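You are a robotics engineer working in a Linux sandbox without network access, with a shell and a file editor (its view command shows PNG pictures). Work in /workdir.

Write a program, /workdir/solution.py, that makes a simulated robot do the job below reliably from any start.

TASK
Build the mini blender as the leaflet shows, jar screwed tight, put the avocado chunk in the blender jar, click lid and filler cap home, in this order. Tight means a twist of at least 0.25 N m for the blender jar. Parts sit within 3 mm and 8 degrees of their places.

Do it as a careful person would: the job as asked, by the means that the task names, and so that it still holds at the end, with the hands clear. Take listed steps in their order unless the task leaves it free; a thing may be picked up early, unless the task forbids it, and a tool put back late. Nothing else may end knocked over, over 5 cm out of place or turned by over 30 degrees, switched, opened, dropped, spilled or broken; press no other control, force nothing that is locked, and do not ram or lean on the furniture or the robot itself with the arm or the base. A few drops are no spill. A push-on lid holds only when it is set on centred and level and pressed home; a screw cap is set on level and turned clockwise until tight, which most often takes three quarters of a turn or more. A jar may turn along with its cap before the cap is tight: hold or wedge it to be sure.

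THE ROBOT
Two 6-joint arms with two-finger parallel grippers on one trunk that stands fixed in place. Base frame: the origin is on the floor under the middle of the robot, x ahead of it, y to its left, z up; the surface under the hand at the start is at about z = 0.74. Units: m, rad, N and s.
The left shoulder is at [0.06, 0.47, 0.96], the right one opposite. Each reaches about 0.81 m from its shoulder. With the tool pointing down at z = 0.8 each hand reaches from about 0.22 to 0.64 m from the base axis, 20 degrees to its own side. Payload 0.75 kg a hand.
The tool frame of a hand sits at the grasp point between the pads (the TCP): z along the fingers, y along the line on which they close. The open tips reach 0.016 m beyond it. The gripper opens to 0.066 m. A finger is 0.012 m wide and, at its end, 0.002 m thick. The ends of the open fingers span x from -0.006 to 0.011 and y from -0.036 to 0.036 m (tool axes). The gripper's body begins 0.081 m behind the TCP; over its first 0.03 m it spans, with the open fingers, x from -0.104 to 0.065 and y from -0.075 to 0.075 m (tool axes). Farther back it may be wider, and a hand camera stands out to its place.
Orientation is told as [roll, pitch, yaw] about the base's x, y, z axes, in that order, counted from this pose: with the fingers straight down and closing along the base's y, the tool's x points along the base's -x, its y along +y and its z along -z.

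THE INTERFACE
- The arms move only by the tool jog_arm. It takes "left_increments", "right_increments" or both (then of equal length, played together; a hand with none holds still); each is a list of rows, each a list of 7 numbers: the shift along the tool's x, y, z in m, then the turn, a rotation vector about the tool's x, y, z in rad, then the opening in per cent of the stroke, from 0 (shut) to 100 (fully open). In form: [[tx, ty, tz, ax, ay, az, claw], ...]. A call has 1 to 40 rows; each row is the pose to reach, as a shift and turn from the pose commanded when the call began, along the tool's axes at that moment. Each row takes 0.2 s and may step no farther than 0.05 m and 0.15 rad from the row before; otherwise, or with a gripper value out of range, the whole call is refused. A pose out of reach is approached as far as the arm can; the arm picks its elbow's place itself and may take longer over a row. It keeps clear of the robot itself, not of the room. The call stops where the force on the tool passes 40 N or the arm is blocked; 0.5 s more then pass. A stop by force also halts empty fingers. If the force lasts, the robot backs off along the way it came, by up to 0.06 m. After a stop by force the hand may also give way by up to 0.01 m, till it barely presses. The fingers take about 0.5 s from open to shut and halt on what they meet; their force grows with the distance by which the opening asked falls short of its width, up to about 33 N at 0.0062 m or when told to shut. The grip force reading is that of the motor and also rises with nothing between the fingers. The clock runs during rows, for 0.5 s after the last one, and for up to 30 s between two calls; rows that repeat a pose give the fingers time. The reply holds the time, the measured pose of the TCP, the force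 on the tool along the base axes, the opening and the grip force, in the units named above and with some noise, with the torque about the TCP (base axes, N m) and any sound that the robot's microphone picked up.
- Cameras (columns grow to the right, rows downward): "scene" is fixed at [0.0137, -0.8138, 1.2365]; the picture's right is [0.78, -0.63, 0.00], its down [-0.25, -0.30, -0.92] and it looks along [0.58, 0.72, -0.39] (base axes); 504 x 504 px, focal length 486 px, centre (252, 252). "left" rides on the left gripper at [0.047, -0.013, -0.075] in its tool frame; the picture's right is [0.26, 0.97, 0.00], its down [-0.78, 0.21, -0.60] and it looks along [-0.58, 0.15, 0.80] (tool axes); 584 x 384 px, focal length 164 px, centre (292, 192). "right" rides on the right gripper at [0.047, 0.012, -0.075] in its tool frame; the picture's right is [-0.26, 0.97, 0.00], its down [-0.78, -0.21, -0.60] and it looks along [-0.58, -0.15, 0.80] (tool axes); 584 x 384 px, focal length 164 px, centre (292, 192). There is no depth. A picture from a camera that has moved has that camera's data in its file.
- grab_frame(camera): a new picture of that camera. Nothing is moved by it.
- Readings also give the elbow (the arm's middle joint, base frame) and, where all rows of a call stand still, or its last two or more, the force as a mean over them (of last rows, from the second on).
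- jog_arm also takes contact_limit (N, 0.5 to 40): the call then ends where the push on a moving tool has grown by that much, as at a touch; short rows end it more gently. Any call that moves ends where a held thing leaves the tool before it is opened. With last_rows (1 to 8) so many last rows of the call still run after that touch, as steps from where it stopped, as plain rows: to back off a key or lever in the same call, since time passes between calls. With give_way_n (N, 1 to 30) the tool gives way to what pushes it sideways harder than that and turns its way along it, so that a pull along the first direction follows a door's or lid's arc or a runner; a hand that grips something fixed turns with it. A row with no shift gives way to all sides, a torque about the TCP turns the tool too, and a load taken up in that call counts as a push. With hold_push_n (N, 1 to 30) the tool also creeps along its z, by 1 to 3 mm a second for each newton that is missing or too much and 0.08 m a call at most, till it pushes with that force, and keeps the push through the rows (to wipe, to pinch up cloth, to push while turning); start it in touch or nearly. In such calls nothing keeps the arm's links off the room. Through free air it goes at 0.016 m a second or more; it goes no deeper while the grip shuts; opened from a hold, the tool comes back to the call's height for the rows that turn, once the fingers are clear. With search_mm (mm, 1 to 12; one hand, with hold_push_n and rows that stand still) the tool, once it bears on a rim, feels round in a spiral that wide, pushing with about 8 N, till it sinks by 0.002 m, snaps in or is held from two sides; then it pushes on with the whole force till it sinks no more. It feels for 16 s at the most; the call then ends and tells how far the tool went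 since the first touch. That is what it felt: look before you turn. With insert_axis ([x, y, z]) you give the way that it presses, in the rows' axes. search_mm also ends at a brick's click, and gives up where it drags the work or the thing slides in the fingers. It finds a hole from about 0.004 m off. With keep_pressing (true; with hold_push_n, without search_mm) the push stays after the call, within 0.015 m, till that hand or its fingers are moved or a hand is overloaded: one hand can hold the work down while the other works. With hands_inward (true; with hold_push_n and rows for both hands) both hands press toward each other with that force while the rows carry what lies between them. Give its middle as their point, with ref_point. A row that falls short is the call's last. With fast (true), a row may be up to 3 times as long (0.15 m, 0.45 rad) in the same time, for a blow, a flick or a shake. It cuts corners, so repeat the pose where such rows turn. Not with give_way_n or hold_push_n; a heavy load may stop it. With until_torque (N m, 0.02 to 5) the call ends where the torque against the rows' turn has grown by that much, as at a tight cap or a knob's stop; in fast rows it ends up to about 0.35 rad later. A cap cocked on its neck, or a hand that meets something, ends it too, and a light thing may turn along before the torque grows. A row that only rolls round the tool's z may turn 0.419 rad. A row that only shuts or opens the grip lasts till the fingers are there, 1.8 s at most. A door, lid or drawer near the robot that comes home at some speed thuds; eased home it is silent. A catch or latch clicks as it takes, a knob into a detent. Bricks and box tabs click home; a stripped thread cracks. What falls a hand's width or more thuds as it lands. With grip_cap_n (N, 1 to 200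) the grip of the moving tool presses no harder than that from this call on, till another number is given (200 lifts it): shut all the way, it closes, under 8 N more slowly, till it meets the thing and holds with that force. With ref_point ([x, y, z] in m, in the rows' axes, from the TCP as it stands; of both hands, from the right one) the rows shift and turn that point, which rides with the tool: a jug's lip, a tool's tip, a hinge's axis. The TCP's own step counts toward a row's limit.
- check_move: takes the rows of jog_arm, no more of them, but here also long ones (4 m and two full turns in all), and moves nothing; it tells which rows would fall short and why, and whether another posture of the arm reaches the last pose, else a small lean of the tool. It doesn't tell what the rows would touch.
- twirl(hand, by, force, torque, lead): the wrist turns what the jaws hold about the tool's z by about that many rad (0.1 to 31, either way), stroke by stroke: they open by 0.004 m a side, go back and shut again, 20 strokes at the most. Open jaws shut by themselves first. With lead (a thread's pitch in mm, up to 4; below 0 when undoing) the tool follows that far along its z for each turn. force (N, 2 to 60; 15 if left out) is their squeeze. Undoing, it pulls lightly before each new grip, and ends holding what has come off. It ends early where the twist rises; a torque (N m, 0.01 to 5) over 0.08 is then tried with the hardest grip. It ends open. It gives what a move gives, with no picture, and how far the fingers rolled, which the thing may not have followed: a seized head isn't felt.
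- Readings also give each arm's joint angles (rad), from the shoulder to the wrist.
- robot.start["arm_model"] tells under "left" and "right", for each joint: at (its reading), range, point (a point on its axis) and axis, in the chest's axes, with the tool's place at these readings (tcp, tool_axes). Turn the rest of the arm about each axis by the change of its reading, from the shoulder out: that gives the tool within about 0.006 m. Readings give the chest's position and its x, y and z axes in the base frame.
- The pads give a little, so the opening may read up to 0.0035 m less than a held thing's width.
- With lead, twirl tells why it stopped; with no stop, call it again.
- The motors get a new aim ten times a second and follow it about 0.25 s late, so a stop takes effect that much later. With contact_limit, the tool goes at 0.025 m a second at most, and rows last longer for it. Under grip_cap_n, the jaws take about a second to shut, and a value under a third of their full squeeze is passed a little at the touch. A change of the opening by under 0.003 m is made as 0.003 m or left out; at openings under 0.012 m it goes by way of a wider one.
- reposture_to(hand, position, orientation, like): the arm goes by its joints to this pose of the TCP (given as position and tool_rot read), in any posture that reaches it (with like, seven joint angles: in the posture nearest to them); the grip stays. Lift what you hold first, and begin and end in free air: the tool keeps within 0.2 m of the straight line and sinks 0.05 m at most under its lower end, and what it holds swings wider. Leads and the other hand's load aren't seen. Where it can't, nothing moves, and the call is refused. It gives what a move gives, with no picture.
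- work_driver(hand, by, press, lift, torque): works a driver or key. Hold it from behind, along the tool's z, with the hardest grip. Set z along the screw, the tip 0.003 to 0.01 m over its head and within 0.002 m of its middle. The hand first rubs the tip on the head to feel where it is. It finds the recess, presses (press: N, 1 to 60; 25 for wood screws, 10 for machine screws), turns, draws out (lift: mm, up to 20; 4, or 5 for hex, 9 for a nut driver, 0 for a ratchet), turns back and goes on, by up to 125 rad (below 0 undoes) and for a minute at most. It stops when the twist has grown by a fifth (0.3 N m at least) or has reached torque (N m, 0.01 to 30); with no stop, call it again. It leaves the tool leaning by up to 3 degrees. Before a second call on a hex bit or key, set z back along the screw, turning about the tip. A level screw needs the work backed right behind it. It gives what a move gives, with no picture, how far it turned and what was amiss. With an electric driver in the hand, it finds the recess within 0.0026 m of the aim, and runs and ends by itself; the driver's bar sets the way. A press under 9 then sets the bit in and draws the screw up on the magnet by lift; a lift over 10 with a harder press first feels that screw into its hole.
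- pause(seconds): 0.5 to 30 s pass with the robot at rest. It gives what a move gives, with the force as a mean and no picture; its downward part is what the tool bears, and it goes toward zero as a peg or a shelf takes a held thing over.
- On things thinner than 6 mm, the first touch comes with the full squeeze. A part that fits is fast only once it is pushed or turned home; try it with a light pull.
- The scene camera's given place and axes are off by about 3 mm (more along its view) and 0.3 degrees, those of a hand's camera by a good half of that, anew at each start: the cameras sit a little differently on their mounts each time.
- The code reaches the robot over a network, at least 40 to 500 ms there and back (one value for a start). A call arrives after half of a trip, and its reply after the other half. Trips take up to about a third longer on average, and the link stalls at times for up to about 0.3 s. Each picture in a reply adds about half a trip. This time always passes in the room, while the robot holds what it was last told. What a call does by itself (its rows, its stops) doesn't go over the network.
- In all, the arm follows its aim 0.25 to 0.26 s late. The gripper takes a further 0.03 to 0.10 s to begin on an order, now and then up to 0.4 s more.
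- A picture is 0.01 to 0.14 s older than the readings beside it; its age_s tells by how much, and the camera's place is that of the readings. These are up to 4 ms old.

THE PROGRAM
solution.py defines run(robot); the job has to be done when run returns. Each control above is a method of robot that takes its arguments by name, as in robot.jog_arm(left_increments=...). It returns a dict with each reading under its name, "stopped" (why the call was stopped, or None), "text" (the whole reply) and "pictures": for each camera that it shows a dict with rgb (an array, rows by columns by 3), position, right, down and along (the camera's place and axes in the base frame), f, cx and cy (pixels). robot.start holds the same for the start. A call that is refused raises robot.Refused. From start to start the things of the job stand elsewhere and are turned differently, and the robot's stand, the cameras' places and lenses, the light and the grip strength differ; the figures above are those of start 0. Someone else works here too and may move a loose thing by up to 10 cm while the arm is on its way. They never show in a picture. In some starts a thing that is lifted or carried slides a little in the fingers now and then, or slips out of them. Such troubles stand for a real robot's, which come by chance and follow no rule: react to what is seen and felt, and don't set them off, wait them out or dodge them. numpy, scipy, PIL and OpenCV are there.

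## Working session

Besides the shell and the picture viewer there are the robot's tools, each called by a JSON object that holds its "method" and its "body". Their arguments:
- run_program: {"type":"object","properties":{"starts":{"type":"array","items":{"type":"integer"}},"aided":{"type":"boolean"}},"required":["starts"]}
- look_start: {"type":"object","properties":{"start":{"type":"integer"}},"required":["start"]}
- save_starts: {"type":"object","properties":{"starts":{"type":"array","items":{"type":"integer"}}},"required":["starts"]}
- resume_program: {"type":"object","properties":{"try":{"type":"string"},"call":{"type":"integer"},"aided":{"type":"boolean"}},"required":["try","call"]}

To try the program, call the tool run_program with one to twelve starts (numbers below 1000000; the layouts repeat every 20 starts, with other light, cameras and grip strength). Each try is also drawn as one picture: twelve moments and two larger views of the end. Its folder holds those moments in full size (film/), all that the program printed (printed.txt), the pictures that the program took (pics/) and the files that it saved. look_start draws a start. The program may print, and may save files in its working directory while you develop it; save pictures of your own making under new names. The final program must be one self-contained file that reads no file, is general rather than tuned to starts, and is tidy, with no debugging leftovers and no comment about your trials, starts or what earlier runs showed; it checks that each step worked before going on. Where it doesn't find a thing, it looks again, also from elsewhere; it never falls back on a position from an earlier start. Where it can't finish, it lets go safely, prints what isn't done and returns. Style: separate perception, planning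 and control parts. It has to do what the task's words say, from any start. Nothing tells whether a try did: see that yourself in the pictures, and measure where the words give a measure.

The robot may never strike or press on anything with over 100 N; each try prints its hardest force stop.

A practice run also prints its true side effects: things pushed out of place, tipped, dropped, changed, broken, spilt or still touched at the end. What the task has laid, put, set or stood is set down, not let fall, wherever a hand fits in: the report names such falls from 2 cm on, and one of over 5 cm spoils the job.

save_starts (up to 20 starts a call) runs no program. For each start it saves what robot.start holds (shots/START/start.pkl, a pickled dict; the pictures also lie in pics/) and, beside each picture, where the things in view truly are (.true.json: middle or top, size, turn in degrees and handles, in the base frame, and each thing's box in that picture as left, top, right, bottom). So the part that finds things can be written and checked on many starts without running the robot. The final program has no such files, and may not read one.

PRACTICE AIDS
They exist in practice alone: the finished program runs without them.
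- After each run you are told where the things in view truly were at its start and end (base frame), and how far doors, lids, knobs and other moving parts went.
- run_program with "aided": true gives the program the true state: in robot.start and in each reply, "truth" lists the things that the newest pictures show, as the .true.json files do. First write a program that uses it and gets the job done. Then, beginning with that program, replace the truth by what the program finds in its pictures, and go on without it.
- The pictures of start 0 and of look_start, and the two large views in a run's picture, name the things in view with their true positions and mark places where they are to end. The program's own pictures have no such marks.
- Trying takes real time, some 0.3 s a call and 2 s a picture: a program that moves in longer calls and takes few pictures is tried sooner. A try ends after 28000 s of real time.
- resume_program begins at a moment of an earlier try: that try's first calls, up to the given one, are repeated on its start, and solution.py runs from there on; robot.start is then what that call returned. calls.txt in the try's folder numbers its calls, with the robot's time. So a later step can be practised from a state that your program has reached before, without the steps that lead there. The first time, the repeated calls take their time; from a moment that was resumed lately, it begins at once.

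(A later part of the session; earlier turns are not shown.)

```bash
cd /workdir && cat src/d_models.py src/e_scene.py
```

```text
# ======================================================================================
# Perception: what the things look like (mm; each stands on the origin of its own frame)
# ======================================================================================

def finger_strokes(width):
    """The straight stretches of the fingers' outline, in the tool's axes."""
    edges = [((8.5, 3.85, 13.1), (16.9, 20.6, -27.4), (1, 1, 0), 30),
             ((-3.33, 0.65, 11.0), (-22.4, 5.85, -42.2), (-1, -1, 0), 40),
             ((5.3, 0.22, 15.9), (0.6, 0.14, 15.7), (0, -1, 1), 4)]
    shift = np.array([0, width / 2 / MM, 0])
    return [Stroke((start + shift) * side, (end + shift) * side, out * side, "dark", count)
            for side in np.array([(1, 1, 1), (1, -1, 1)]) for start, end, out, count in edges]


class Model:
    """A kind of thing.

    It has a shape to see, marks to search for, a size (radius and height), and a turn after which it looks alike
    (none if it is round). Its body is what a hand may meet: what is opaque of its shape, and any unseen solids.
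    """

    def __init__(self, name, shape, marks, size, period=0.0, unseen=()):
        self.name, self.shape, self.marks, self.period = name, shape, marks, period * DEG
        self.radius, self.height = np.array(size) * MM
        self.opaque = [solid for solid in shape if solid.opaque]
        self.body = [*self.opaque, *unseen]
        self.corners = np.vstack([solid.corners() for solid in self.body])

    @property
    def yaws(self):
        return np.arange(0, self.period, 1.6 * MM / self.radius + 5 * DEG) if self.period else [0.0]


def block(half, low, high, tone, at, yaw=0.0, side=None, **options):
    """A small box whose top face has the tone."""
    return Solid([(0, low, None), (0.3, low, side), (0.3, high, tone), (0, high, None)], np.subtract(half, 0.3),
                 (*at, 0), yaw, creases=() if side else (2,), **options)


def tray(tone, rim):
    shape = Solid([(13.5, 4, tone), (15, rim, tone), (12, rim, None), (0, 4, None)], (120, 100), spacing=4,
                  opaque=False)
    wall = Solid([(11, 0, None), (15, 0, None), (15, rim, None), (11, rim, None)], (120, 100), spacing=8)
    return Model(tone + " tray", [shape], [Mark(15, rim, tone, (120, 100))], (180, rim), 180, [wall])


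TRAYS = [tray("blue", 13.0), tray("pink", 11.0)]
TRAY_HALF = np.array([0.135, 0.115])
KNOB_SHAFT = -79.0
SPOKES = [(11 * np.array([np.cos(k * np.pi / 2), np.sin(k * np.pi / 2)]), k * np.pi / 2) for k in range(4)]

BASE = Model("blender base", [
    Solid([(0, 0, None), (59.7, 0, "dark"), (59.7, 11.6, "dark"), (57.3, 11.61, "lime"), (56.8, 20, "lime"),
           (54.1, 36, "lime"), (51, 52, "lime"), (43.6, 70.4, "dark"), (41, 72, "dark"), (37.9, 72.01, "dark"),
           (37.9, 83.3, "dark"), (32, 83.3, "light"), (30.3, 81.6, None), (30.3, 72.6, "light"), (0, 72.6, None)],
          creases=(3, 7, 12, 13), spacing=2.5),
    Solid([(0, 1, None), (13.4, 1, "lime"), (13.4, 24.9, "lime"), (0, 24.9, None)], (17.35, 13.1), (-70.75, 0, 0),
          spacing=2)],
    [Mark(43.6, 70.4, "unlime"), Mark(13.4, 24.9, "lime", (17.35, 13.1), (-70.75, 0))],
    (60, 84), 360)
COUPLING = Model("drive coupling", [
    Solid([(3.45, 0, None), (14, 0, "dark"), (14, 11, "dark"), (8, 11, "light"), (3.45, 11, None)], creases=(4,))],
    [Mark(14, 9, "dark"), Mark(3.45, 11, "dark", weight=0.3)], (14, 14))
KNOB = Model("speed knob", [
    Solid([(0, 0, None), (13.65, 0, None), (13.65, 16.3, "any"), (0, 16.3, None)], creases=(2,)),
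    block((1.55, 6.2), 16.3, 16.6, "red", (0, 7.4), spacing=0.8, opaque=False)],
    [Mark(13.65, 16.3, "any"), Mark(0.3, 16.6, "red", (1.25, 5.9), (0, 7.4))], (14, 16.5), 360)
COLLAR = Model("jar collar", [
    Solid([(17.25, 18, None), (26.4, 18, None), (26.4, 0, None), (29.5, 0, None), (29.5, 34.3, "dark"),
           (26.4, 34.3, None), (26.4, 20.2, "dark"), (17.25, 20.2, None)], creases=(4,), spacing=2),
    *[block((3.8, 4.4), 0, 11, "dark", (0, 32.35 * side), side="dark") for side in (1, -1)]],
    [Mark(29.5, 34.3, "dark"), Mark(17.25, 20.2, "light", weight=0.4),
     *[Mark(0.5, 11, "dark", (3.3, 3.9), (0, 32.35 * side), weight=0.15) for side in (1, -1)]],
    (30, 35), 180)
PLATE = Model("spindle plate", [
    Solid([(0, 0, None), (25.3, 0, None), (25.3, 7, "any"), (7.4, 7, None), (7.4, 16, "any"),
           (2.3, 16, None), (2.3, 26.5, "any"), (0, 26.5, None)], creases=(2, 3), spacing=1.5)],
    [Mark(25.3, 7, "any"), Mark(7.4, 12, "any", weight=0.5)], (25, 26.5))
RING = Model("sealing ring", [
    Solid([(19.45, 0, None), (24.95, 0, None), (24.95, 5.5, "red"), (19.45, 5.5, None)], spacing=2)],
    [Mark(24.95, 5, "red"), Mark(19.45, 5, "blue")], (25, 5.5))
BEATER = Model("beater", [
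    Solid([(0, 0, None), (6.8, 0, "any"), (6.8, 12, "any"), (4.9, 16, "any"), (0, 16, None)], creases=(2, 3),
          spacing=1),
    *[block((5.85, 1.8), 1, 4.3, "light", at, yaw, spacing=1) for at, yaw in SPOKES]],
    [Mark(6.6, 15, "light"), *[Mark(0.3, 4.3, "light", (5.2, 1.6), at, yaw, 0.5) for at, yaw in SPOKES]],
    (17.5, 16), 90)
HANDLE = [(0, 33, 45.4), (0, 58.3, 52.6), (0, 60, 95.8), (0, 38, 99)]
JAR = Model("blender jar", [
    Hoop(27.1, 3.5, "glass"), Hoop(22.3, 2, "glass", False), Hoop(36.8, 109.5, "glass", count=120),
    *[Tube(start, end, 4.75, "lime") for start, end in zip(HANDLE, HANDLE[1:])]],
    [Mark(36.8, 109.5, "glass"), Mark(27.1, 3.5, "glass", weight=0.5), Mark(4.7, 98, "lime", (0, 9), (0, 50))],
    (37, 110), 360, [Solid([(22, 0, None), (27, 0, None), (36.8, 110, None), (33.3, 110, None)], spacing=4)])
AVOCADO = Model("avocado chunk", [
    Solid([(0, 0, None), (9, 1, "lime"), (13.5, 5, "lime"), (15, 11, "lime"), (14, 17.5, "lime"), (11, 22.5, "lime"),
           (6, 26, "lime"), (0, 27, None)], (0, 4))],
    [Mark(14.5, 14, "lime", (0, 4))], (19, 27), 180)
LID = Model("jar lid", [
    Solid([(12.5, 0, None), (33, 0, None), (33, 6, None), (38.3, 6, "dark"), (38.3, 9.2, "dark"), (19.15, 9.2, None),
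           (19.15, 22.8, "any"), (15.5, 22.8, "any"), (12.5, 22.8, None)], creases=(8,), spacing=2)],
    [Mark(38.3, 9.2, "dark"), Mark(12.5, 22.8, "any", weight=0.3)], (38.5, 23))
CAP = Model("filler cap", [
    Solid([(0, 0, None), (14.9, 0, None), (14.9, 18.6, "yellow"), (0, 18.6, None)], creases=(2,))],
    [Mark(15, 17, "yellow")], (15, 20))


# ======================================================================================
# Perception: the work place
# ======================================================================================

def level_floor(points):
    return np.full(np.shape(points)[:-1], TABLE_Z)


def find_trays(view):
    """Rough poses of the two trays in the picture of the fixed camera."""
    poses = []
    for model, side in zip(TRAYS, (1, -1)):
        found = search([view], model.marks, np.array([0.45, 0.22 * side]), 0.25, level_floor,
                       np.arange(-45, 46, 3) * DEG, 5 * MM, 1)
        if not found:
            raise Setback(f"the {model.name} is not in sight")
        poses.append(found[0][1])
    return poses


def calibrate(arms, pictures, trays, reaches):
    """Fits joint offsets, camera mounts, the robot's stand and the trays' poses to the trays' and fingers' outlines."""
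    own = [0.01, 0.008, 0.008, 0.04, 0.04, 0.06] + [2.5 * MM] * 3 + [0.2 * DEG] * 3
    spreads = own * len(arms) + [8 * MM, 8 * MM, 2 * DEG] * len(trays) + [5 * MM, 0.6 * DEG, 0.6 * DEG]

    def chain(values, arm):
        stand = nudged(frame(TABLE_Z * UP), np.r_[0, 0, values[-3:], 0]) @ frame(-TABLE_Z * UP)
        return arm.chain.adjusted(stand, values[12 * arms.index(arm):][:6])

    def mount(values, arm):
        return nudged(arm.mount, values[12 * arms.index(arm) + 6:][:6])

    def tray_pose(values, k):
        x, y, yaw = values[12 * len(arms) + 3 * k:][:3]
        return nudged(trays[k], np.array([x, y, 0, 0, 0, yaw]))

    def tray_sighting(picture, k):
        return Sighting(picture, TRAYS[k].shape, lambda values: inverse(
            chain(values, picture.arm).pose(picture.joints) @ mount(values, picture.arm)) @ tray_pose(values, k))

    def finger_sighting(picture):
        return Sighting(picture, finger_strokes(picture.width), lambda values: inverse(mount(values, picture.arm)),
                        masked=False, jitter=(0.1 * MM, 0.02 * DEG))

    sightings = [tray_sighting(picture, k) for picture in pictures for k in range(len(trays))]
    for arm in arms:
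        sightings += [finger_sighting(picture) for picture in pictures if picture.arm is arm][:3]
    fit = Fit(sightings, spreads, reaches)
    poses = [tray_pose(fit.values, k) for k in range(len(trays))]
    for arm in arms:
        arm.chain, arm.mount = chain(fit.values, arm), mount(fit.values, arm)
    for picture in pictures:
        picture.hide_hand()
    return poses, fit.support()


class Bench:
    """Where the trays and the things are believed to be: loose ones in the room, fitted ones on the base."""

    def __init__(self, trays):
        self.trays = trays
        self.loose = {}
        self.fitted = {}  # the seats of the things on the base
        self.sitting = {}  # where on its seat each was last seen

    def things(self):
        base = self.loose.get(BASE)
        fitted = {} if base is None else {model: base @ pose for model, pose in self.fitted.items()}
        return {**self.loose, **fitted}

    def placed(self, but=()):
        """The things and the trays with their poses."""
        return [(model, pose) for model, pose in [*self.things().items(), *zip(TRAYS, self.trays)] if model not in but]

    def room(self, points, but=()):
        """How far each of the points is from the things, up to the margin of a solid."""
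        gaps = np.full(points.shape[:-1], Solid.MARGIN)
        for model, pose in self.placed(but):
            corners = carry(pose, model.corners)
            near = np.all((points > corners.min(0) - Solid.MARGIN) & (points < corners.max(0) + Solid.MARGIN), axis=-1)
            local = carry(inverse(pose), points[near])
            gaps[near] = np.min([gaps[near], *[solid.distance(local) for solid in model.body]], axis=0)
        return gaps

    def inset(self, points):
        """How far inside the rim of a tray the points lie."""
        points = np.asarray(points)[..., :2]
        return np.max([np.min(TRAY_HALF - np.abs((points - tray[:2, 3]) @ tray[:2, :2]), axis=-1)
                       for tray in self.trays], axis=0)

    def floor(self, points):
        return np.where(self.inset(points) > 0, TRAY_Z, TABLE_Z)


WIDE = (12, 8, 4, 2.5, 1.5)
NARROW = (6, 4, 2.5, 1.5)


def measure(model, pose, pictures, spreads=(3 * MM, 0.7 * MM, 0.3 * DEG), reaches=NARROW):
    """The pose near the given one that fits the pictures, and the share of the outline that shows there."""
    shift, lift, lean = spreads
    sightings = [Sighting(picture, model.shape, lambda values, view=inverse(picture.pose): view @ nudged(pose, values))
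                 for picture in pictures]
    fit = Fit(sightings, (shift, shift, lift, lean, lean, (8 if model.period else 0.01) * DEG), reaches)
    return nudged(pose, fit.values), fit.support()


def measure_pinched(model, grip, pinch, picture):
    """The pose, in the tool's axes, of a thing that may have swung about a pinch, and the share of it that shows."""
    def pose(values):
        return swung(pinch, values[3:]) @ grip @ frame(values[:3])

    view = inverse(picture.arm.mount)
    sighting = Sighting(picture, model.shape, lambda values: view @ pose(values), jitter=(0.1 * MM, 0.02 * DEG))
    fit = Fit([sighting], (MM, MM, 0.3 * MM, 2 * DEG, 2 * DEG, 2 * DEG))
    return pose(fit.values), fit.support()


def measure_slide(imprint, picture, pinch, slide, swing_cost):
    """How far a held thing has sunk in the fingers and swung about their pinch, near what was last believed."""
    down = unit(-picture.tool[2, :3] * (1, 0, 1))
    steps = np.array([(sink, swing) for sink in np.arange(-6, 9.1, 0.5) for swing in range(-12, 13)])
    slides = slide + steps * (MM, DEG)
    motions = [frame(sink * down) @ swung(pinch, (0, swing, 0)) for sink, swing in slides]
    best = np.argmax(imprint.likeness(picture, motions) - np.abs(steps) @ (0.008, swing_cost))
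    return slides[best], motions[best]


def measure_stack(bench, model, pictures, play=(0.8 * MM, 0.3 * MM, 0.3 * DEG), reaches=NARROW):
    """Fits the base and a thing that sits on it with some play.

    Gives the base's pose, the thing's pose on it, the share of all outlines that shows, and that of the thing's.
    """
    base, poses = bench.loose[BASE], {BASE: np.eye(4), **bench.fitted}
    shift, lift, lean = play

    def own_pose(member, values):
        return nudged(poses[member], values[6:]) if member is model and member is not BASE else poses[member]

    def sighting(picture, member):
        view, back = inverse(picture.pose), inverse(poses[member])
        screens = [Screen(solid, back @ pose) for other, pose in poses.items() if other is not member
                   for solid in other.opaque]
        return Sighting(picture, member.shape, lambda values: view @ nudged(base, values[:6]) @ own_pose(member, values),
                        screens)

    own = [sighting(picture, model) for picture in pictures]
    others = [sighting(picture, member) for picture in pictures for member in (BASE, COLLAR)
              if member in poses and member is not model]
    spreads = [2.5 * MM, 2.5 * MM, 0.6 * MM, 0.2 * DEG, 0.2 * DEG, 1.5 * DEG]
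    fit = Fit(own + others, spreads + [shift, shift, lift, lean, lean, (5 if model.period else 0.01) * DEG], reaches)
    return nudged(base, fit.values[:6]), own_pose(model, fit.values), fit.support(), fit.support(own)


def greenness(picture, centre, radius):
    """The share of a level disc that looks green."""
    steps = np.linspace(-radius, radius, 15)
    offsets = np.array([(x, y, 0) for x in steps for y in steps if np.hypot(x, y) <= radius])
    colours, shown = picture.plan(centre + offsets)
    green = colours[:, 1] - colours[:, 2] > 0.2 * colours[:, 1] + 5
    return np.sum(green & shown) / max(shown.sum(), 0.5 * len(offsets))


def candidates(bench, model, pictures, centre, radius):
    """Poses near the centre, clear of the other things, at which the thing may stand; best first, with their support."""
    others, found = {other: pose for other, pose in bench.things().items() if other is not model}, []
    for _, pose in search(pictures, model.marks, centre, radius, bench.floor, model.yaws, count=6):
        if all(np.linalg.norm(place[:2, 3] - pose[:2, 3]) > other.radius + 0.5 * model.radius
               for other, place in others.items()):
            found.append(measure(model, pose, pictures))
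    return sorted(found, key=lambda candidate: -candidate[1])
```

```bash
cd /workdir && cat src/f_plan.py
```

```text
# ======================================================================================
# Planning: grasps and room for the hand
# ======================================================================================

TIP = np.array([2.9, 0.0, 16.0]) * MM  # the middle of the fingertips, in the tool's axes
TIP_HALF_WIDTH = 4.7 * MM
BEST_MERIT = 5.0
TILT_COST = 0.1 / DEG
RAIL_X = 0.165  # a low hand has to keep ahead of the robot's own frame
NEAREST_BASE_X = RAIL_X + 0.203


def hand_pose(point, heading, tilt, behind=0.0):
    """The pose that has the point between the fingertips, or that far behind them."""
    axes = tool_axes(heading, tilt)
    return frame(point - axes @ (TIP - behind * UP), axes)


def hand_points(width):
    """Points spread over the fingers, the camera and the gripper's body, in the tool's axes."""
    shares = np.linspace(0, 1, 12)[:, None] ** 1.5
    edges = [((7.7, 2, 16), (25, 36, -50)), ((-1.8, 2, 16), (-26, 22, -52)), ((3, 2, 16), (0, 29, -51))]
    finger = np.vstack([np.add(start, shares * np.subtract(end, start)) for start, end in edges])
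    finger = finger * MM + (0, width / 2, 0)
    body = np.reshape(np.meshgrid(np.linspace(-104, 65, 12), np.linspace(-75, 75, 11), -81), (3, -1)).T
    camera = np.reshape(np.meshgrid((35, 55, 75), np.linspace(-35, 35, 5), (-66, -90)), (3, -1)).T
    return np.vstack([finger, finger * (1, -1, 1), body * MM, camera * MM])


def bearing(arm, point):
    """The heading from the arm's shoulder to a point."""
    return np.arctan2(point[1] - arm.chain.shoulder[1], point[0] - arm.chain.shoulder[0])


def distance(arm, point):
    return np.linalg.norm(point[:2] - arm.chain.shoulder[:2])


def merits(arm, poses, width, bench, but, hover=45 * MM):
    """How well poses suit the arm: room for the hand, reach to spare, and a wrist near the middle of its roll."""
    spare = LONGEST_STRETCH - np.array([max(arm.chain.stretch(pose), arm.chain.stretch(raised(pose, hover)))
                                        for pose in poses])
    roll = np.abs([wrap(yaw_of(pose @ frame(axes=FINGERS_DOWN)) - bearing(arm, pose[:3, 3])) for pose in poses])
    local = hand_points(width)
    points = np.array([carry(pose, local) for pose in poses])
    gap = bench.room(points, but).min(1)
    fit = (spare > 4 * MM) & (roll < 155 * DEG) & (gap > 0) & (points[..., 0].min(1) > RAIL_X)
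    fit &= points[:, local[:, 2] < -0.06, 2].min(1) > TRAY_Z + 6 * MM
    return np.where(fit, 4 * np.minimum(gap / (8 * MM), 1) + np.minimum(spare / (15 * MM), 1) - 0.3 * roll, -np.inf)


def outstretched(arm, point, roll=0.0, tilt=0.0):
    """The pose at the point, rolled about the fingers, that leans outward no more than the reach demands."""
    for lean in np.arange(tilt, 60 * DEG, 5 * DEG):
        pose = frame(point, tool_axes(bearing(arm, point), lean) @ turn((0, 0, -roll)))
        if arm.chain.stretch(pose) < LONGEST_STRETCH - 8 * MM and arm.chain.posture(pose) is not None:
            return pose
    return None


def mouth_tilt(arm, mouth):
    """The least tilt at which the fingertips reach a point a little above the jar's mouth."""
    for tilt in np.arange(0, 50) * DEG:
        pose = hand_pose(mouth, bearing(arm, mouth), tilt, -20 * MM)
        if arm.chain.stretch(pose) < LONGEST_STRETCH - 3 * MM:
            return tilt
    return np.inf


class Part:
    """How a thing is taken and fitted (mm).

    It sits at `seat` in the base's frame, on its `host`. Of its `entry`, the first height above the seat is where it
    may first touch, and below the second it has gone in. The fingers come with the `opening` and hold it `tip` above
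    its foot, where it is as wide as `width`. A push fit has a `pad`, the opening and height at which the fingertips
    bear on its top. A keyed part fits only at its own turn.
    """

    squeeze = 200
    closing = 0.0

    def __init__(self, model, host, seat, entry, opening, tip, width, pad=None, keyed=False):
        self.model, self.host, self.seat = model, host, np.array(seat) * MM
        self.entry, self.entered = np.array(entry) * MM
        self.opening, self.tip, self.width = opening * MM, tip * MM, width * MM
        self.pad = pad and np.array(pad) * MM
        self.keyed = keyed
        self.spins = np.arange(0, 2 * np.pi - 0.01, model.period if keyed else 15 * DEG)

    @property
    def load(self):
        return self.width - 7 * MM, self.width + 4 * MM

    @property
    def release(self):
        return min(self.width + 10 * MM, STROKE)

    @property
    def pinch(self):
        """The middle of what the pads hold, in the tool's axes."""
        return TIP - min((self.model.height - self.tip) / 2, 11 * MM) * UP

    def grasps(self, heading, tilt):
        """Poses of the hand in the thing's frame."""
        behind = 4 * MM
        height = self.tip + behind * np.cos(tilt) + TIP_HALF_WIDTH * np.sin(tilt)
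        return [hand_pose(height * UP, heading, tilt, behind)]

    def settled(self, grip):
        """The thing's pose in the tool's axes once the fingers have centred it."""
        grip = grip.copy()
        grip[1, 3] = 0
        return grip

    def seat_pose(self, bench):
        """Where it is to sit: upright, and in line with its host as that was last seen."""
        base = bench.loose[BASE]
        point = np.r_[carry(base, self.seat)[:2], TABLE_Z + self.seat[2]]
        if self.host is not BASE:
            top = carry(base @ bench.sitting.get(self.host, bench.fitted[self.host]), self.host.height * UP)
            point[:2] = top[:2]
        return upright(*point, yaw_of(base))


class RingPart(Part):
    """A soft ring, held from inside by fingers that spread."""

    closing = 33.5 * MM

    @property
    def load(self):
        return self.width - 4 * MM, self.closing - MM

    @property
    def release(self):
        return self.opening


class JarPart(Part):
    """A jar too wide for the hand, pinched by its slanting wall."""

    SLANT = 4.7 * DEG
    WALL = 34.8 * MM  # the radius of the wall's middle at the rim

    @property
    def load(self):
        return 0.4 * MM, 8 * MM

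    @property
    def release(self):
        return 18 * MM

    def grasps(self, heading, tilt):
        depth = (self.model.height - self.tip) / 2
        along = np.array([np.cos(heading), np.sin(heading), 0])
        poses = []
        for side in (1, -1):
            outward = side * np.cross(UP, along)
            if outward[1] < np.cos(50 * DEG):
                point = (self.tip + depth) * UP + (self.WALL - depth * np.tan(self.SLANT)) * outward
                poses.append(frame(point, turn(-side * self.SLANT * along)) @ hand_pose(0, heading, tilt, depth))
        return poses

    def settled(self, grip):
        return grip


class ChunkPart(Part):
    """Soft food, held gently by its long sides."""

    squeeze = 4

    @property
    def load(self):
        return 18 * MM, 40 * MM

    def grasps(self, heading, tilt):
        return super().grasps(heading, tilt) if abs(np.cos(heading)) < np.sin(16 * DEG) else []


PARTS = [
    Part(COUPLING, BASE, (0, 0, 72), (11, 9), 46, 3.5, 27, pad=(18, 14)),
    Part(KNOB, BASE, (KNOB_SHAFT, 0, 25.7), (9, 5), 46, 3, 28.6, pad=(12, 16.3), keyed=True),
    Part(COLLAR, BASE, (0, 0, 72), (12, 4), 66, 16, 58.1, keyed=True),
    Part(PLATE, COLLAR, (0, 0, 86.5), (21, 3), 32, 8.5, 13.4),
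    RingPart(RING, COLLAR, (0, 0, 93), (14, 4), 24, 0.8, 30),
    Part(BEATER, PLATE, (0, 0, 105), (10, 9), 32, 5.5, 12.7, pad=(5, 16)),
]
JAR_PART = JarPart(JAR, COLLAR, (0, 0, 103), (18, 2.3), 24, 88, 2.9)
CHUNK_PART = ChunkPart(AVOCADO, JAR, (0, 0, 121), (87, 0), 52, 9, 28)
TOP_PARTS = [
    Part(LID, JAR, (0, 0, 201), (8, 4.5), 58, 11, 38.9, pad=(54, 9.2)),
    Part(CAP, LID, (0, 0, 217.5), (7.5, 4.5), 48, 10, 28.3, pad=(12, 20)),
]
TIGHT_SEAT = 98 * MM  # how high the jar's foot is once it is screwed down


def grasp_options(arms, bench, part):
    """Ways to take a loose thing, best first: their worth, the arm and the hand's pose."""
    pose, options = bench.loose[part.model], []
    for arm in arms:
        ahead = bearing(arm, pose[:3, 3]) - yaw_of(pose)
        tilts, hands = zip(*[(tilt, pose @ hand) for heading in ahead + np.arange(-150, 151, 10) * DEG
                             for tilt in np.arange(0, 46, 3) * DEG for hand in part.grasps(heading, tilt)])
        worths = merits(arm, hands, part.opening, bench, [part.model]) - TILT_COST * np.array(tilts)
        options += [(worth, arm, hand) for worth, hand in zip(worths, hands) if worth > -np.inf]
    return sorted(options, key=lambda option: -option[0])


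def plan_fitting(arms, bench, part):
    """The arm, the hand's pose to take the thing and its turn on the seat, such that both ends suit the arm."""
    seat = part.seat_pose(bench)
    but = [part.model, *bench.fitted] + [BASE] * (part.model is not KNOB)
    best, plan = -np.inf, None
    for worth, arm, hand in grasp_options(arms, bench, part):
        if worth + BEST_MERIT <= best:
            break
        ends = [seat @ upright(0, 0, 0, spin) @ inverse(bench.loose[part.model]) @ hand for spin in part.spins]
        totals = worth + merits(arm, ends, part.release, bench, but, part.entry + 25 * MM)
        k = totals.argmax()
        if totals[k] > best and all(arm.chain.posture(pose) is not None for pose in (hand, ends[k])):
            best, plan = totals[k], (arm, hand, part.spins[k])
    if plan is None:
        raise Setback("no arm can both take it and fit it")
    return plan


def plan_filling(arms, bench, part, mouth):
    """The arm and the hand's pose to take the chunk, favouring the arm that dips more steeply into the jar."""
    costs = {arm: 2 * TILT_COST * mouth_tilt(arm, mouth) for arm in arms}
    options = sorted(grasp_options(arms, bench, part), key=lambda option: costs[option[1]] - option[0])
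    for _, arm, hand in options:
        if costs[arm] < np.inf and arm.chain.posture(hand) is not None:
            return arm, hand
    raise Setback("no arm can both take it and reach the jar")


def strain(arms, point):
    """By how much a place for the base is too far for upright work: low for the left arm, high for the right."""
    return max(distance(arms[0], point) - 0.57, distance(arms[1], point) - 0.545)


def work_place(arms, bench):
    """The place that the arms reach best among those to which the base slides freely, or None if it is there."""
    base = bench.loose[BASE]
    outline = BASE.corners[BASE.corners[:, 2] < 13 * MM][::2]

    def leeway(pose):
        points = carry(pose, outline)
        return min(-bench.inset(points).max(), bench.room(points, [BASE, *bench.fitted, *TRAYS]).min() - MM)

    nearest = max(bench.trays[0][0, 3] - TRAY_HALF[0] + 50 * MM, NEAREST_BASE_X)  # the table reaches as far as the tray
    places = [upright(x, base[1, 3] + y, base[2, 3]) for x in nearest + np.arange(0, 0.12, 0.01)
              for y in np.arange(-0.1, 0.1, 0.005)]
    needed = min(leeway(base) - MM, 10 * MM)
    for place in sorted(places, key=lambda place: strain(arms, place[:3, 3])):
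        if strain(arms, place[:3, 3]) > strain(arms, base[:3, 3]) - 15 * MM:
            break
        step = twist_between(base, place)
        if all(leeway(nudged(base, share * step)) >= needed for share in np.linspace(0.1, 1, 10)):
            return place
    return None


def housing_grasp(base, tilt):
    """The hand's pose to hold the base by the housing of its knob."""
    return base @ hand_pose(np.array([-80, 0, 8]) * MM, 0.0, tilt)


def plan_drag(arms, bench, place):
    """The arm and its tilt to draw the base to a place."""
    for tilt in np.arange(15, 60, 5) * DEG:
        poses = [raised(housing_grasp(base, tilt), lift) for base in (bench.loose[BASE], place) for lift in (0, 0.06)]
        arm = min(arms, key=lambda arm: max(arm.chain.stretch(pose) for pose in poses))
        if all(arm.chain.stretch(pose) < LONGEST_STRETCH - 8 * MM for pose in poses):
            return arm, tilt
    raise Setback("no arm reaches the base")


def passing_height(bench, start, end, hang):
    """How high the tool has to be on its way for all that hangs below it to pass over the things."""
    corners = np.vstack([UP * TABLE_Z] + [carry(pose, model.corners) for model, pose in bench.things().items()])
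    way = end[:2] - start[:2]
    shares = np.clip((corners[:, :2] - start[:2]) @ way / max(way @ way, 1e-9), 0, 1)
    aside = np.linalg.norm(corners[:, :2] - start[:2] - np.outer(shares, way), axis=1)
    return corners[aside < 0.13, 2].max(initial=TABLE_Z + 45 * MM) + hang + 20 * MM
```

```bash
cd /workdir && cat src/g_job.py
```

```text
# ======================================================================================
# The job
# ======================================================================================

# Offsets from a tray's middle (y away from the robot's middle), rolls and tilts (degrees) of the first looks.
SURVEY = [((0.04, 0, 0.19), 0, 0), ((0.07, 0.05, 0.16), 50, 15), ((-0.02, -0.1, 0.2), -60, 0),
          ((-0.08, 0, 0.16), 100, 0), ((0.07, 0, 0.16), -110, 10), ((-0.1, 0.03, 0.2), 0, 30),
          ((-0.05, 0.08, 0.16), 150, 0)]
SEEN = 0.3  # the share of its outline that has to show for a thing to count as seen
ATTEMPTS = 3
TIGHT = 0.45  # N m


class Hold:
    """A thing in a hand, with its pose in the tool's axes."""

    def __init__(self, arm, part, pose):
        self.arm, self.part, self.origin = arm, part, pose
        self.grip = part.settled(inverse(arm.pose) @ pose)
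        self.memorise(arm.look())
        arm.load = part.load

    @property
    def pose(self):
        return self.arm.pose @ self.grip

    @property
    def hang(self):
        """How far the thing reaches below the tool."""
        return self.arm.pose[2, 3] - carry(self.pose, self.part.model.corners)[:, 2].min()

    def memorise(self, picture):
        self.imprint, self.first, self.slide = Imprint(picture, self.part.model.opaque, self.grip), self.grip, np.zeros(2)

    def measure(self):
        """Takes the thing's pose in the hand from its outline; it has to hang before a plain background."""
        picture = self.arm.look()
        grip, support = measure_pinched(self.part.model, self.grip, self.part.pinch, picture)
        if support > SEEN:
            self.grip = grip
        self.memorise(picture)

    def look(self, touched=False):
        """Takes a picture, follows any slide of the thing in the fingers, and leaves the thing out of the picture."""
        picture = self.arm.look()
        self.slide, motion = measure_slide(self.imprint, picture, self.part.pinch, self.slide,
                                           0.004 if touched else 0.01)
        self.grip = motion @ self.first
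        for solid in self.part.model.opaque:
            picture.hide(carry(inverse(self.arm.mount) @ self.grip, solid.corners()))
        return picture


class Job:
    """Carries out the steps, checks each, and tries again where one fails."""

    def __init__(self, robot):
        self.robot = robot
        self.arms = [Arm(robot, side) for side in ("left", "right")]
        self.bench = Bench([])
        self.busy = None  # the arm that is not parked
        self.hold = None

    # ---- getting about

    def hang(self, arm):
        return max(TIP[2], self.hold.hang if self.hold and self.hold.arm is arm else 0.0)

    def park(self, arm):
        spot = frame(arm.chain.shoulder + (0.27, 0, 0.02), FINGERS_DOWN)
        arm.travel(spot, max(0.95, passing_height(self.bench, arm.pose[:3, 3], spot[:3, 3], self.hang(arm))))
        self.busy = None

    def go(self, arm, target):
        if self.busy not in (None, arm):
            self.park(self.busy)
        self.busy = arm
        arm.travel(target, passing_height(self.bench, arm.pose[:3, 3], target[:3, 3], self.hang(arm)))

    def rise(self, arm, height):
        arm.move(arm.aloft(raised(arm.pose, height), 0.0), 8 * MM)

    # ---- finding things

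    def survey(self):
        """Looks at both trays from several sides, calibrates the arms by them, and notes where things seem to be."""
        trays = find_trays(View(self.robot.start["pictures"]["scene"]))
        pictures = []
        for arm in self.arms:
            arm.anchor()
            pictures.append(arm.look())
        self.park(self.arms[1])
        for arm, tray, side in zip(self.arms, trays, (1, -1)):
            for offset, roll, tilt in SURVEY:
                pose = outstretched(arm, tray[:3, 3] + np.multiply(offset, (1, side, 1)), side * roll * DEG, tilt * DEG)
                if pose is not None:
                    arm.swing(pose)
                    pictures.append(arm.look())
            self.park(arm)
        for reaches in ((40, 30, 20, 12, 8), NARROW):
            trays, support = calibrate(self.arms, pictures, trays, reaches)
        if support < 0.6:
            raise Setback("the trays do not show where they should")
        self.bench = Bench(trays)
        self.take_stock(pictures)

    def take_stock(self, pictures):
        blue, pink = (tray[:3, 3] for tray in self.bench.trays)
        zones = [((blue + pink) / 2, [BASE]), (pink, [JAR, LID, AVOCADO, CAP]),
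                 (blue, [COLLAR, RING, COUPLING, KNOB, PLATE, BEATER])]
        for centre, models in zones:
            near = [picture for picture in pictures if np.linalg.norm(picture.pose[:2, 3] - centre[:2]) < 0.25]
            for model in models:
                for pose, support in candidates(self.bench, model, near, centre, 0.23)[:1]:
                    if support > SEEN:
                        self.bench.loose[model] = pose
        for model in (BASE, JAR):
            if model not in self.bench.loose:
                self.find(model)

    def look_over(self, point, height, roll=0.0):
        """A picture from above the point, or None if it is out of reach."""
        arm = self.hold.arm if self.hold else min(self.arms, key=lambda arm: distance(arm, point))
        hang = self.hang(arm)
        level = max(TABLE_Z + max(0.09, height + 0.04) + hang, passing_height(self.bench, point, point, hang))
        pose = outstretched(arm, np.r_[point[:2], level], roll)
        if pose is None:
            return None
        self.go(arm, pose)
        return self.hold.look() if self.hold else arm.look()

    def find(self, model):
        """Looks for a thing, first where it was last believed to be, then ever farther from there."""
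        blue, pink = (tray[:3, 3] for tray in self.bench.trays)
        last = self.bench.loose.pop(model, frame(pink if model in (JAR, LID, AVOCADO, CAP) else blue))[:3, 3]
        spots = [np.array([x, y, TABLE_Z]) for x in blue[0] + np.array([-0.13, 0, 0.11])
                 for y in np.arange(pink[1] - 0.15, blue[1] + 0.25, 0.12)]
        for spot in [last] + sorted(spots, key=lambda spot: np.linalg.norm(spot - last))[:12]:
            picture = self.look_over(spot, model.height)
            if picture is None:
                continue
            for pose, support in candidates(self.bench, model, [picture], spot, 0.13)[:2]:
                closer = self.look_over(pose[:3, 3], model.height, 60 * DEG) if support > 0.7 * SEEN else None
                for pose, support in candidates(self.bench, model, [closer], pose[:3, 3], 0.02)[:1] if closer else []:
                    if support > SEEN:
                        self.bench.loose[model] = pose
                        return
        raise Setback(f"the {model.name} is not to be found")

    def approach(self, model, plan, hover):
        """Goes above a grasp and looks; plans anew until the thing is seen where the plan has it."""
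        for _ in range(4):
            if model not in self.bench.loose:
                self.find(model)
            believed = self.bench.loose[model]
            arm, hand, *rest = plan()
            if arm.width < STROKE - 3 * MM:
                arm.set_fingers(STROKE)
            self.go(arm, arm.aloft(raised(hand, hover), 0.0))
            pose, support = measure(model, believed, [arm.look()], reaches=WIDE)
            if support < SEEN:
                self.find(model)
                continue
            self.bench.loose[model] = pose
            change = twist_between(believed, pose)
            if np.linalg.norm(change[:3]) < 6 * MM and abs(change[5]) < 15 * DEG:
                return (arm, pose @ inverse(believed) @ hand, *rest)
        raise Setback(f"the {model.name} is not where it seems to be")

    def watch(self, host, picture):
        """Brings the poses of the base and of a thing on it up to date; tells whether they show."""
        base, pose, support, _ = measure_stack(self.bench, host, [picture], reaches=(8, 5, 3, 2, 1.5))
        if support < SEEN:
            return False
        self.bench.loose[BASE], self.bench.sitting[host] = base, pose
        return True

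    # ---- handling things

    def draw_base(self):
        """Slides the base, held by its housing, to where both arms can work on it from above."""
        place = work_place(self.arms, self.bench)
        if place is None:
            return

        def plan():
            arm, tilt = plan_drag(self.arms, self.bench, place)
            return arm, housing_grasp(self.bench.loose[BASE], tilt)

        arm, hand = self.approach(BASE, plan, 0.07)
        place = work_place(self.arms, self.bench)
        if place is None:
            return
        arm.move(raised(hand, 0.025))
        arm.settle(raised(hand, 0.025), 1.5 * MM)
        arm.move(hand, 0.01)
        arm.settle(hand, 1.5 * MM, 3)
        arm.set_fingers(0.0)
        if abs(arm.width - 54 * MM) > 5 * MM:
            arm.set_fingers(STROKE)
            raise Setback("the fingers missed the base")
        grip = inverse(arm.pose) @ self.bench.loose[BASE]
        arm.haul(place @ inverse(grip))
        arm.rest()
        pose = arm.pose @ grip
        self.bench.loose[BASE] = upright(*pose[:2, 3], place[2, 3], yaw_of(pose))
        arm.set_fingers(STROKE)
        self.rise(arm, 0.07)
        if not self.watch(BASE, arm.look()):
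            self.find(BASE)

    def take(self, arm, part, hand):
        above = raised(hand, part.model.height - part.tip + 5 * MM)
        arm.set_fingers(part.opening)
        arm.move(above, 0.01)
        arm.settle(above, 1.2 * MM)
        arm.move(hand, 4 * MM, free=False)
        arm.settle(hand, MM, 4)
        arm.set_fingers(part.closing, part.squeeze)
        if not part.load[0] < arm.width < part.load[1]:
            arm.set_fingers(part.opening)
            raise Setback("the fingers missed it")
        self.hold = Hold(arm, part, self.bench.loose.pop(part.model))
        self.rise(arm, 0.03)
        if part.model is JAR:
            self.hold.measure()

    def let_go(self):
        """Opens the fingers, draws them clear of the thing, and gives its pose."""
        arm, part, pose = self.hold.arm, self.hold.part, self.hold.pose
        self.hold = arm.load = None
        arm.rest()
        arm.set_fingers(part.release)
        self.rise(arm, part.model.height - part.tip + 8 * MM)
        return pose

    def insert(self, spin):
        """Carries the held part to its seat and lowers it in; where it is blocked, tries a little to the side."""
        hold = self.hold
        arm, part = hold.arm, hold.part

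        def target(gap=0.0, shift=(0, 0)):
            seat = frame((*shift, gap)) @ part.seat_pose(self.bench)
            return seat @ upright(0, 0, 0, spin) @ inverse(hold.grip)

        def lookout():
            pose = target(part.entry + 25 * MM)
            if part.model is LID:
                side = pose[:3, 1] * np.sign(pose[:3, 1] @ (arm.chain.shoulder - pose[:3, 3]))
                pose = frame(0.07 * side * (1, 1, 0)) @ pose
            return arm.aloft(pose, 0.0)

        self.go(arm, lookout())
        if not self.watch(part.host, hold.look()):
            self.find(BASE)
            self.go(arm, lookout())
            if not self.watch(part.host, hold.look()):
                raise Setback("its seat does not show")
        gap = part.entry + 4 * MM
        for count, shift in enumerate(np.array([(0, 0), (0, 0), (1.5, 0), (-1.5, 0), (0, 1.5), (0, -1.5)]) * MM):
            if part.model is JAR and np.any(np.abs(hold.slide) > (2 * MM, 1.5 * DEG)):
                self.go(arm, arm.aloft(raised(hold.origin @ inverse(hold.grip), 0.03), 0.0))
                hold.measure()
                self.go(arm, lookout())
            arm.move(target(gap + 4 * MM, shift), 8 * MM)
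            picture = hold.look(count > 0)
            if part.model is not LID:
                self.watch(part.host, picture)
            arm.settle(target(gap, shift))
            arm.lower(target(0.0, shift))
            if self.has_entered():
                return
        raise Setback("it does not go in")

    def has_entered(self):
        """Tells whether the held part, borne by something, is in its seat; a push fit is pushed on first."""
        hold = self.hold
        arm, part, clicks = hold.arm, hold.part, hold.arm.clicks
        seat = part.seat_pose(self.bench)
        hold.look(touched=True)
        height = hold.pose[2, 3] - seat[2, 3]
        if height < -8 * MM:
            raise Setback("its seat is not there")
        if part.pad is None or height > part.entered:
            return height < part.entered
        self.press_until_click(arm, clicks, (10, 15, 20, 25))
        arm.press(5)
        if arm.clicks > clicks:
            return True
        hold.look(touched=True)
        return np.linalg.norm(hold.pose[:2, 3] - seat[:2, 3]) < 4 * MM and lean_of(hold.pose) < 10 * DEG

    def press_until_click(self, arm, clicks, forces):
        for force in forces:
            if arm.clicks > clicks:
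                break
            arm.press(force)

    def press_home(self, arm, part, clicks):
        """Presses on top of a push fit with the fingertips, and checks by click and height that it is home."""
        opening, top = part.pad
        seat, axes = part.seat_pose(self.bench), arm.pose[:3, :3]
        tip = seat[:3, 3] + (top + TIP_HALF_WIDTH * abs(axes[2, 0])) * UP
        hand = frame(tip - axes @ TIP, axes)
        arm.set_fingers(opening)
        arm.settle(raised(hand, 7 * MM), MM)
        arm.lower(hand)
        arm.press(20)
        self.press_until_click(arm, clicks, (26, 31, 36, 44, 52))
        arm.press(5)
        height = arm.pose[2, 3] - hand[2, 3]
        arm.rest()
        self.rise(arm, 0.012)
        if abs(height) > (3 * MM if arm.clicks > clicks else MM):
            raise Setback("it does not click home")

    def inspect(self, arm, part):
        """Checks from above that the part lies on its seat."""
        self.rise(arm, 0.015)
        arm.set_fingers(STROKE)
        base, pose, _, support = measure_stack(self.bench, part.model, [arm.look()], (1.5 * MM, MM, 2 * DEG))
        off = np.linalg.norm(pose[:2, 3] - part.seat[:2])
        if support < 0.7 * SEEN or off > 3.5 * MM or lean_of(pose) > 7 * DEG:
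            raise Setback("it is not seen on its seat")
        self.bench.loose[BASE], self.bench.fitted[part.model] = base, upright(*part.seat, yaw_of(pose))

    # ---- the steps

    def fit(self, part):
        model, bench = part.model, self.bench
        if JAR not in bench.fitted:
            self.draw_base()
        hover = max(0.035, model.height - part.tip + 0.022)
        arm, hand, spin = self.approach(model, lambda: plan_fitting(self.arms, bench, part), hover)
        self.take(arm, part, hand)
        clicks = arm.clicks
        self.insert(spin)
        pose = self.let_go()
        bench.fitted[model] = upright(*part.seat, yaw_of(inverse(bench.loose[BASE]) @ pose))
        try:
            if part.pad is not None:
                self.press_home(arm, part, clicks)
            self.inspect(arm, part)
        except Setback:
            if arm.clicks == clicks:
                bench.loose[model] = bench.loose[BASE] @ bench.fitted.pop(model)
                raise

    def mouth(self):
        return carry(self.bench.loose[BASE], np.array([0, 0, self.bench.fitted[JAR][2, 3] + JAR.height]))

    def tighten(self):
        """Wedges the fingers into the jar's mouth and turns it clockwise, stroke by stroke, until it is tight."""
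        arm = min(self.arms, key=lambda arm: mouth_tilt(arm, self.mouth()))
        tilt = mouth_tilt(arm, self.mouth())

        def wedge(roll, lift=0.0):
            axes = tool_axes(bearing(arm, self.mouth()), tilt) @ turn((0, 0, roll))
            return frame(self.mouth() + lift * UP - axes @ (TIP - 11 * MM * UP), axes)

        self.go(arm, wedge(-2.5, 28 * MM))
        arm.set_fingers(52 * MM)
        if not self.watch(JAR, arm.look()):
            self.find(BASE)
            raise Setback("the jar is not where it was")
        turned, twist, force = 0.0, 0.0, 9.0
        for _ in range(5):
            roll = -2.5
            arm.swing(wedge(roll, 18 * MM))
            arm.settle(wedge(roll, 16 * MM), MM)
            if arm.lower(wedge(roll, -10 * MM)) < 0:
                raise Setback("the fingers find no hold in the jar")
            arm.press(force)
            start = arm.joints[5]
            while roll < 2.3 and twist < TIGHT:
                step = 0.03 if twist > 0.15 else 0.1 if turned + roll > 4.4 else 0.3
                force = min(force + (twist > 0.15), 22)
                lift = arm.pose[2, 3] - wedge(roll)[2, 3]
                path = arm.path([wedge(roll + share * step, lift) for share in (0.33, 0.67, 1, 1)])
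                arm.play([arm.bear(joints, -force * UP) for joints in path])
                roll, twist = roll + step, arm.twist
            angle = arm.clockwise * (arm.joints[5] - start)
            turned += angle
            self.bench.fitted[JAR] = self.bench.fitted[JAR] @ upright(0, 0, 0, -angle)
            arm.rest()
            arm.set_fingers(42 * MM)
            self.rise(arm, 0.022)
            arm.set_fingers(52 * MM)
            if twist >= TIGHT:
                self.bench.fitted[JAR][2, 3] = TIGHT_SEAT
                self.watch(JAR, arm.look())
                return
        raise Setback("it does not get tight")

    def fill(self):
        """Takes the chunk gently and lets it go as deep in the jar as the fingers fit."""
        part = CHUNK_PART
        arm, hand = self.approach(AVOCADO, lambda: plan_filling(self.arms, self.bench, part, self.mouth()), 0.04)
        self.take(arm, part, hand)

        def dip(depth):
            mouth = self.mouth()
            return hand_pose(mouth, bearing(arm, mouth), mouth_tilt(arm, mouth), depth)

        self.go(arm, dip(-20 * MM))
        if not self.watch(JAR, self.hold.look()):
            self.find(BASE)
            raise Setback("the jar is not where it was")
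        arm.move(dip(0.0), 6 * MM)
        arm.settle(dip(0.0), MM)
        arm.move(dip(31 * MM), 4 * MM, free=False)
        self.hold = arm.load = None
        arm.set_fingers(arm.width + 6 * MM, part.squeeze)
        arm.move(dip(-20 * MM), 6 * MM, free=False)
        arm.set_fingers(STROKE)
        picture = arm.look()
        self.watch(JAR, picture)
        if greenness(picture, self.mouth() - 0.07 * UP, 15 * MM) < 0.25:
            self.bench.loose[AVOCADO] = frame(self.mouth() * (1, 1, 0) + TABLE_Z * UP)
            raise Setback("it is not seen in the jar")

    def recover(self):
        """After a setback: sets down what is held where it was taken, and lifts the hand."""
        hold = self.hold
        if hold and hold.arm.load:
            try:
                self.go(hold.arm, hold.arm.aloft(raised(hold.origin @ inverse(hold.grip), 0.02), 0.0))
                hold.arm.lower(hold.origin @ inverse(hold.grip))
                pose = self.let_go()
                self.bench.loose[hold.part.model] = upright(*pose[:2, 3], hold.origin[2, 3], yaw_of(pose))
            except Setback as trouble:
                print(f"Setting down the {hold.part.model.name}: {trouble}.")
        if self.hold:
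            pose = hold.arm.pose @ hold.grip
            self.bench.loose[hold.part.model] = upright(*pose[:2, 3], self.bench.floor(pose[:3, 3]), yaw_of(pose))
            self.hold = hold.arm.load = None
            hold.arm.set_fingers(hold.part.release)
        if self.busy:
            self.busy.anchor()
            self.rise(self.busy, 0.03)

    def attempt(self, name, step):
        for _ in range(ATTEMPTS):
            try:
                if self.bench.trays and BASE not in self.bench.loose:
                    self.find(BASE)
                step()
                return True
            except Setback as trouble:
                print(f"{name}: {trouble}.")
            try:
                self.recover()
            except Setback as trouble:
                print(f"{name}, while recovering: {trouble}.")
        return False

    def steps(self):
        def fitting(part):
            return f"Fit the {part.model.name}", lambda: self.fit(part)

        return [("Look over the table", self.survey), *map(fitting, PARTS), fitting(JAR_PART),
                ("Screw the jar tight", self.tighten), ("Put the avocado chunk in", self.fill), *map(fitting, TOP_PARTS)]

    def work(self):
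        steps = self.steps()
        while steps and self.attempt(*steps[0]):
            steps.pop(0)
        if self.busy:
            self.attempt("Clear the hands", lambda: self.park(self.busy))
        print("Not done: " + "; ".join(name for name, _ in steps) + "." if steps else "The job is done.")


def run(robot):
    Job(robot).work()
```

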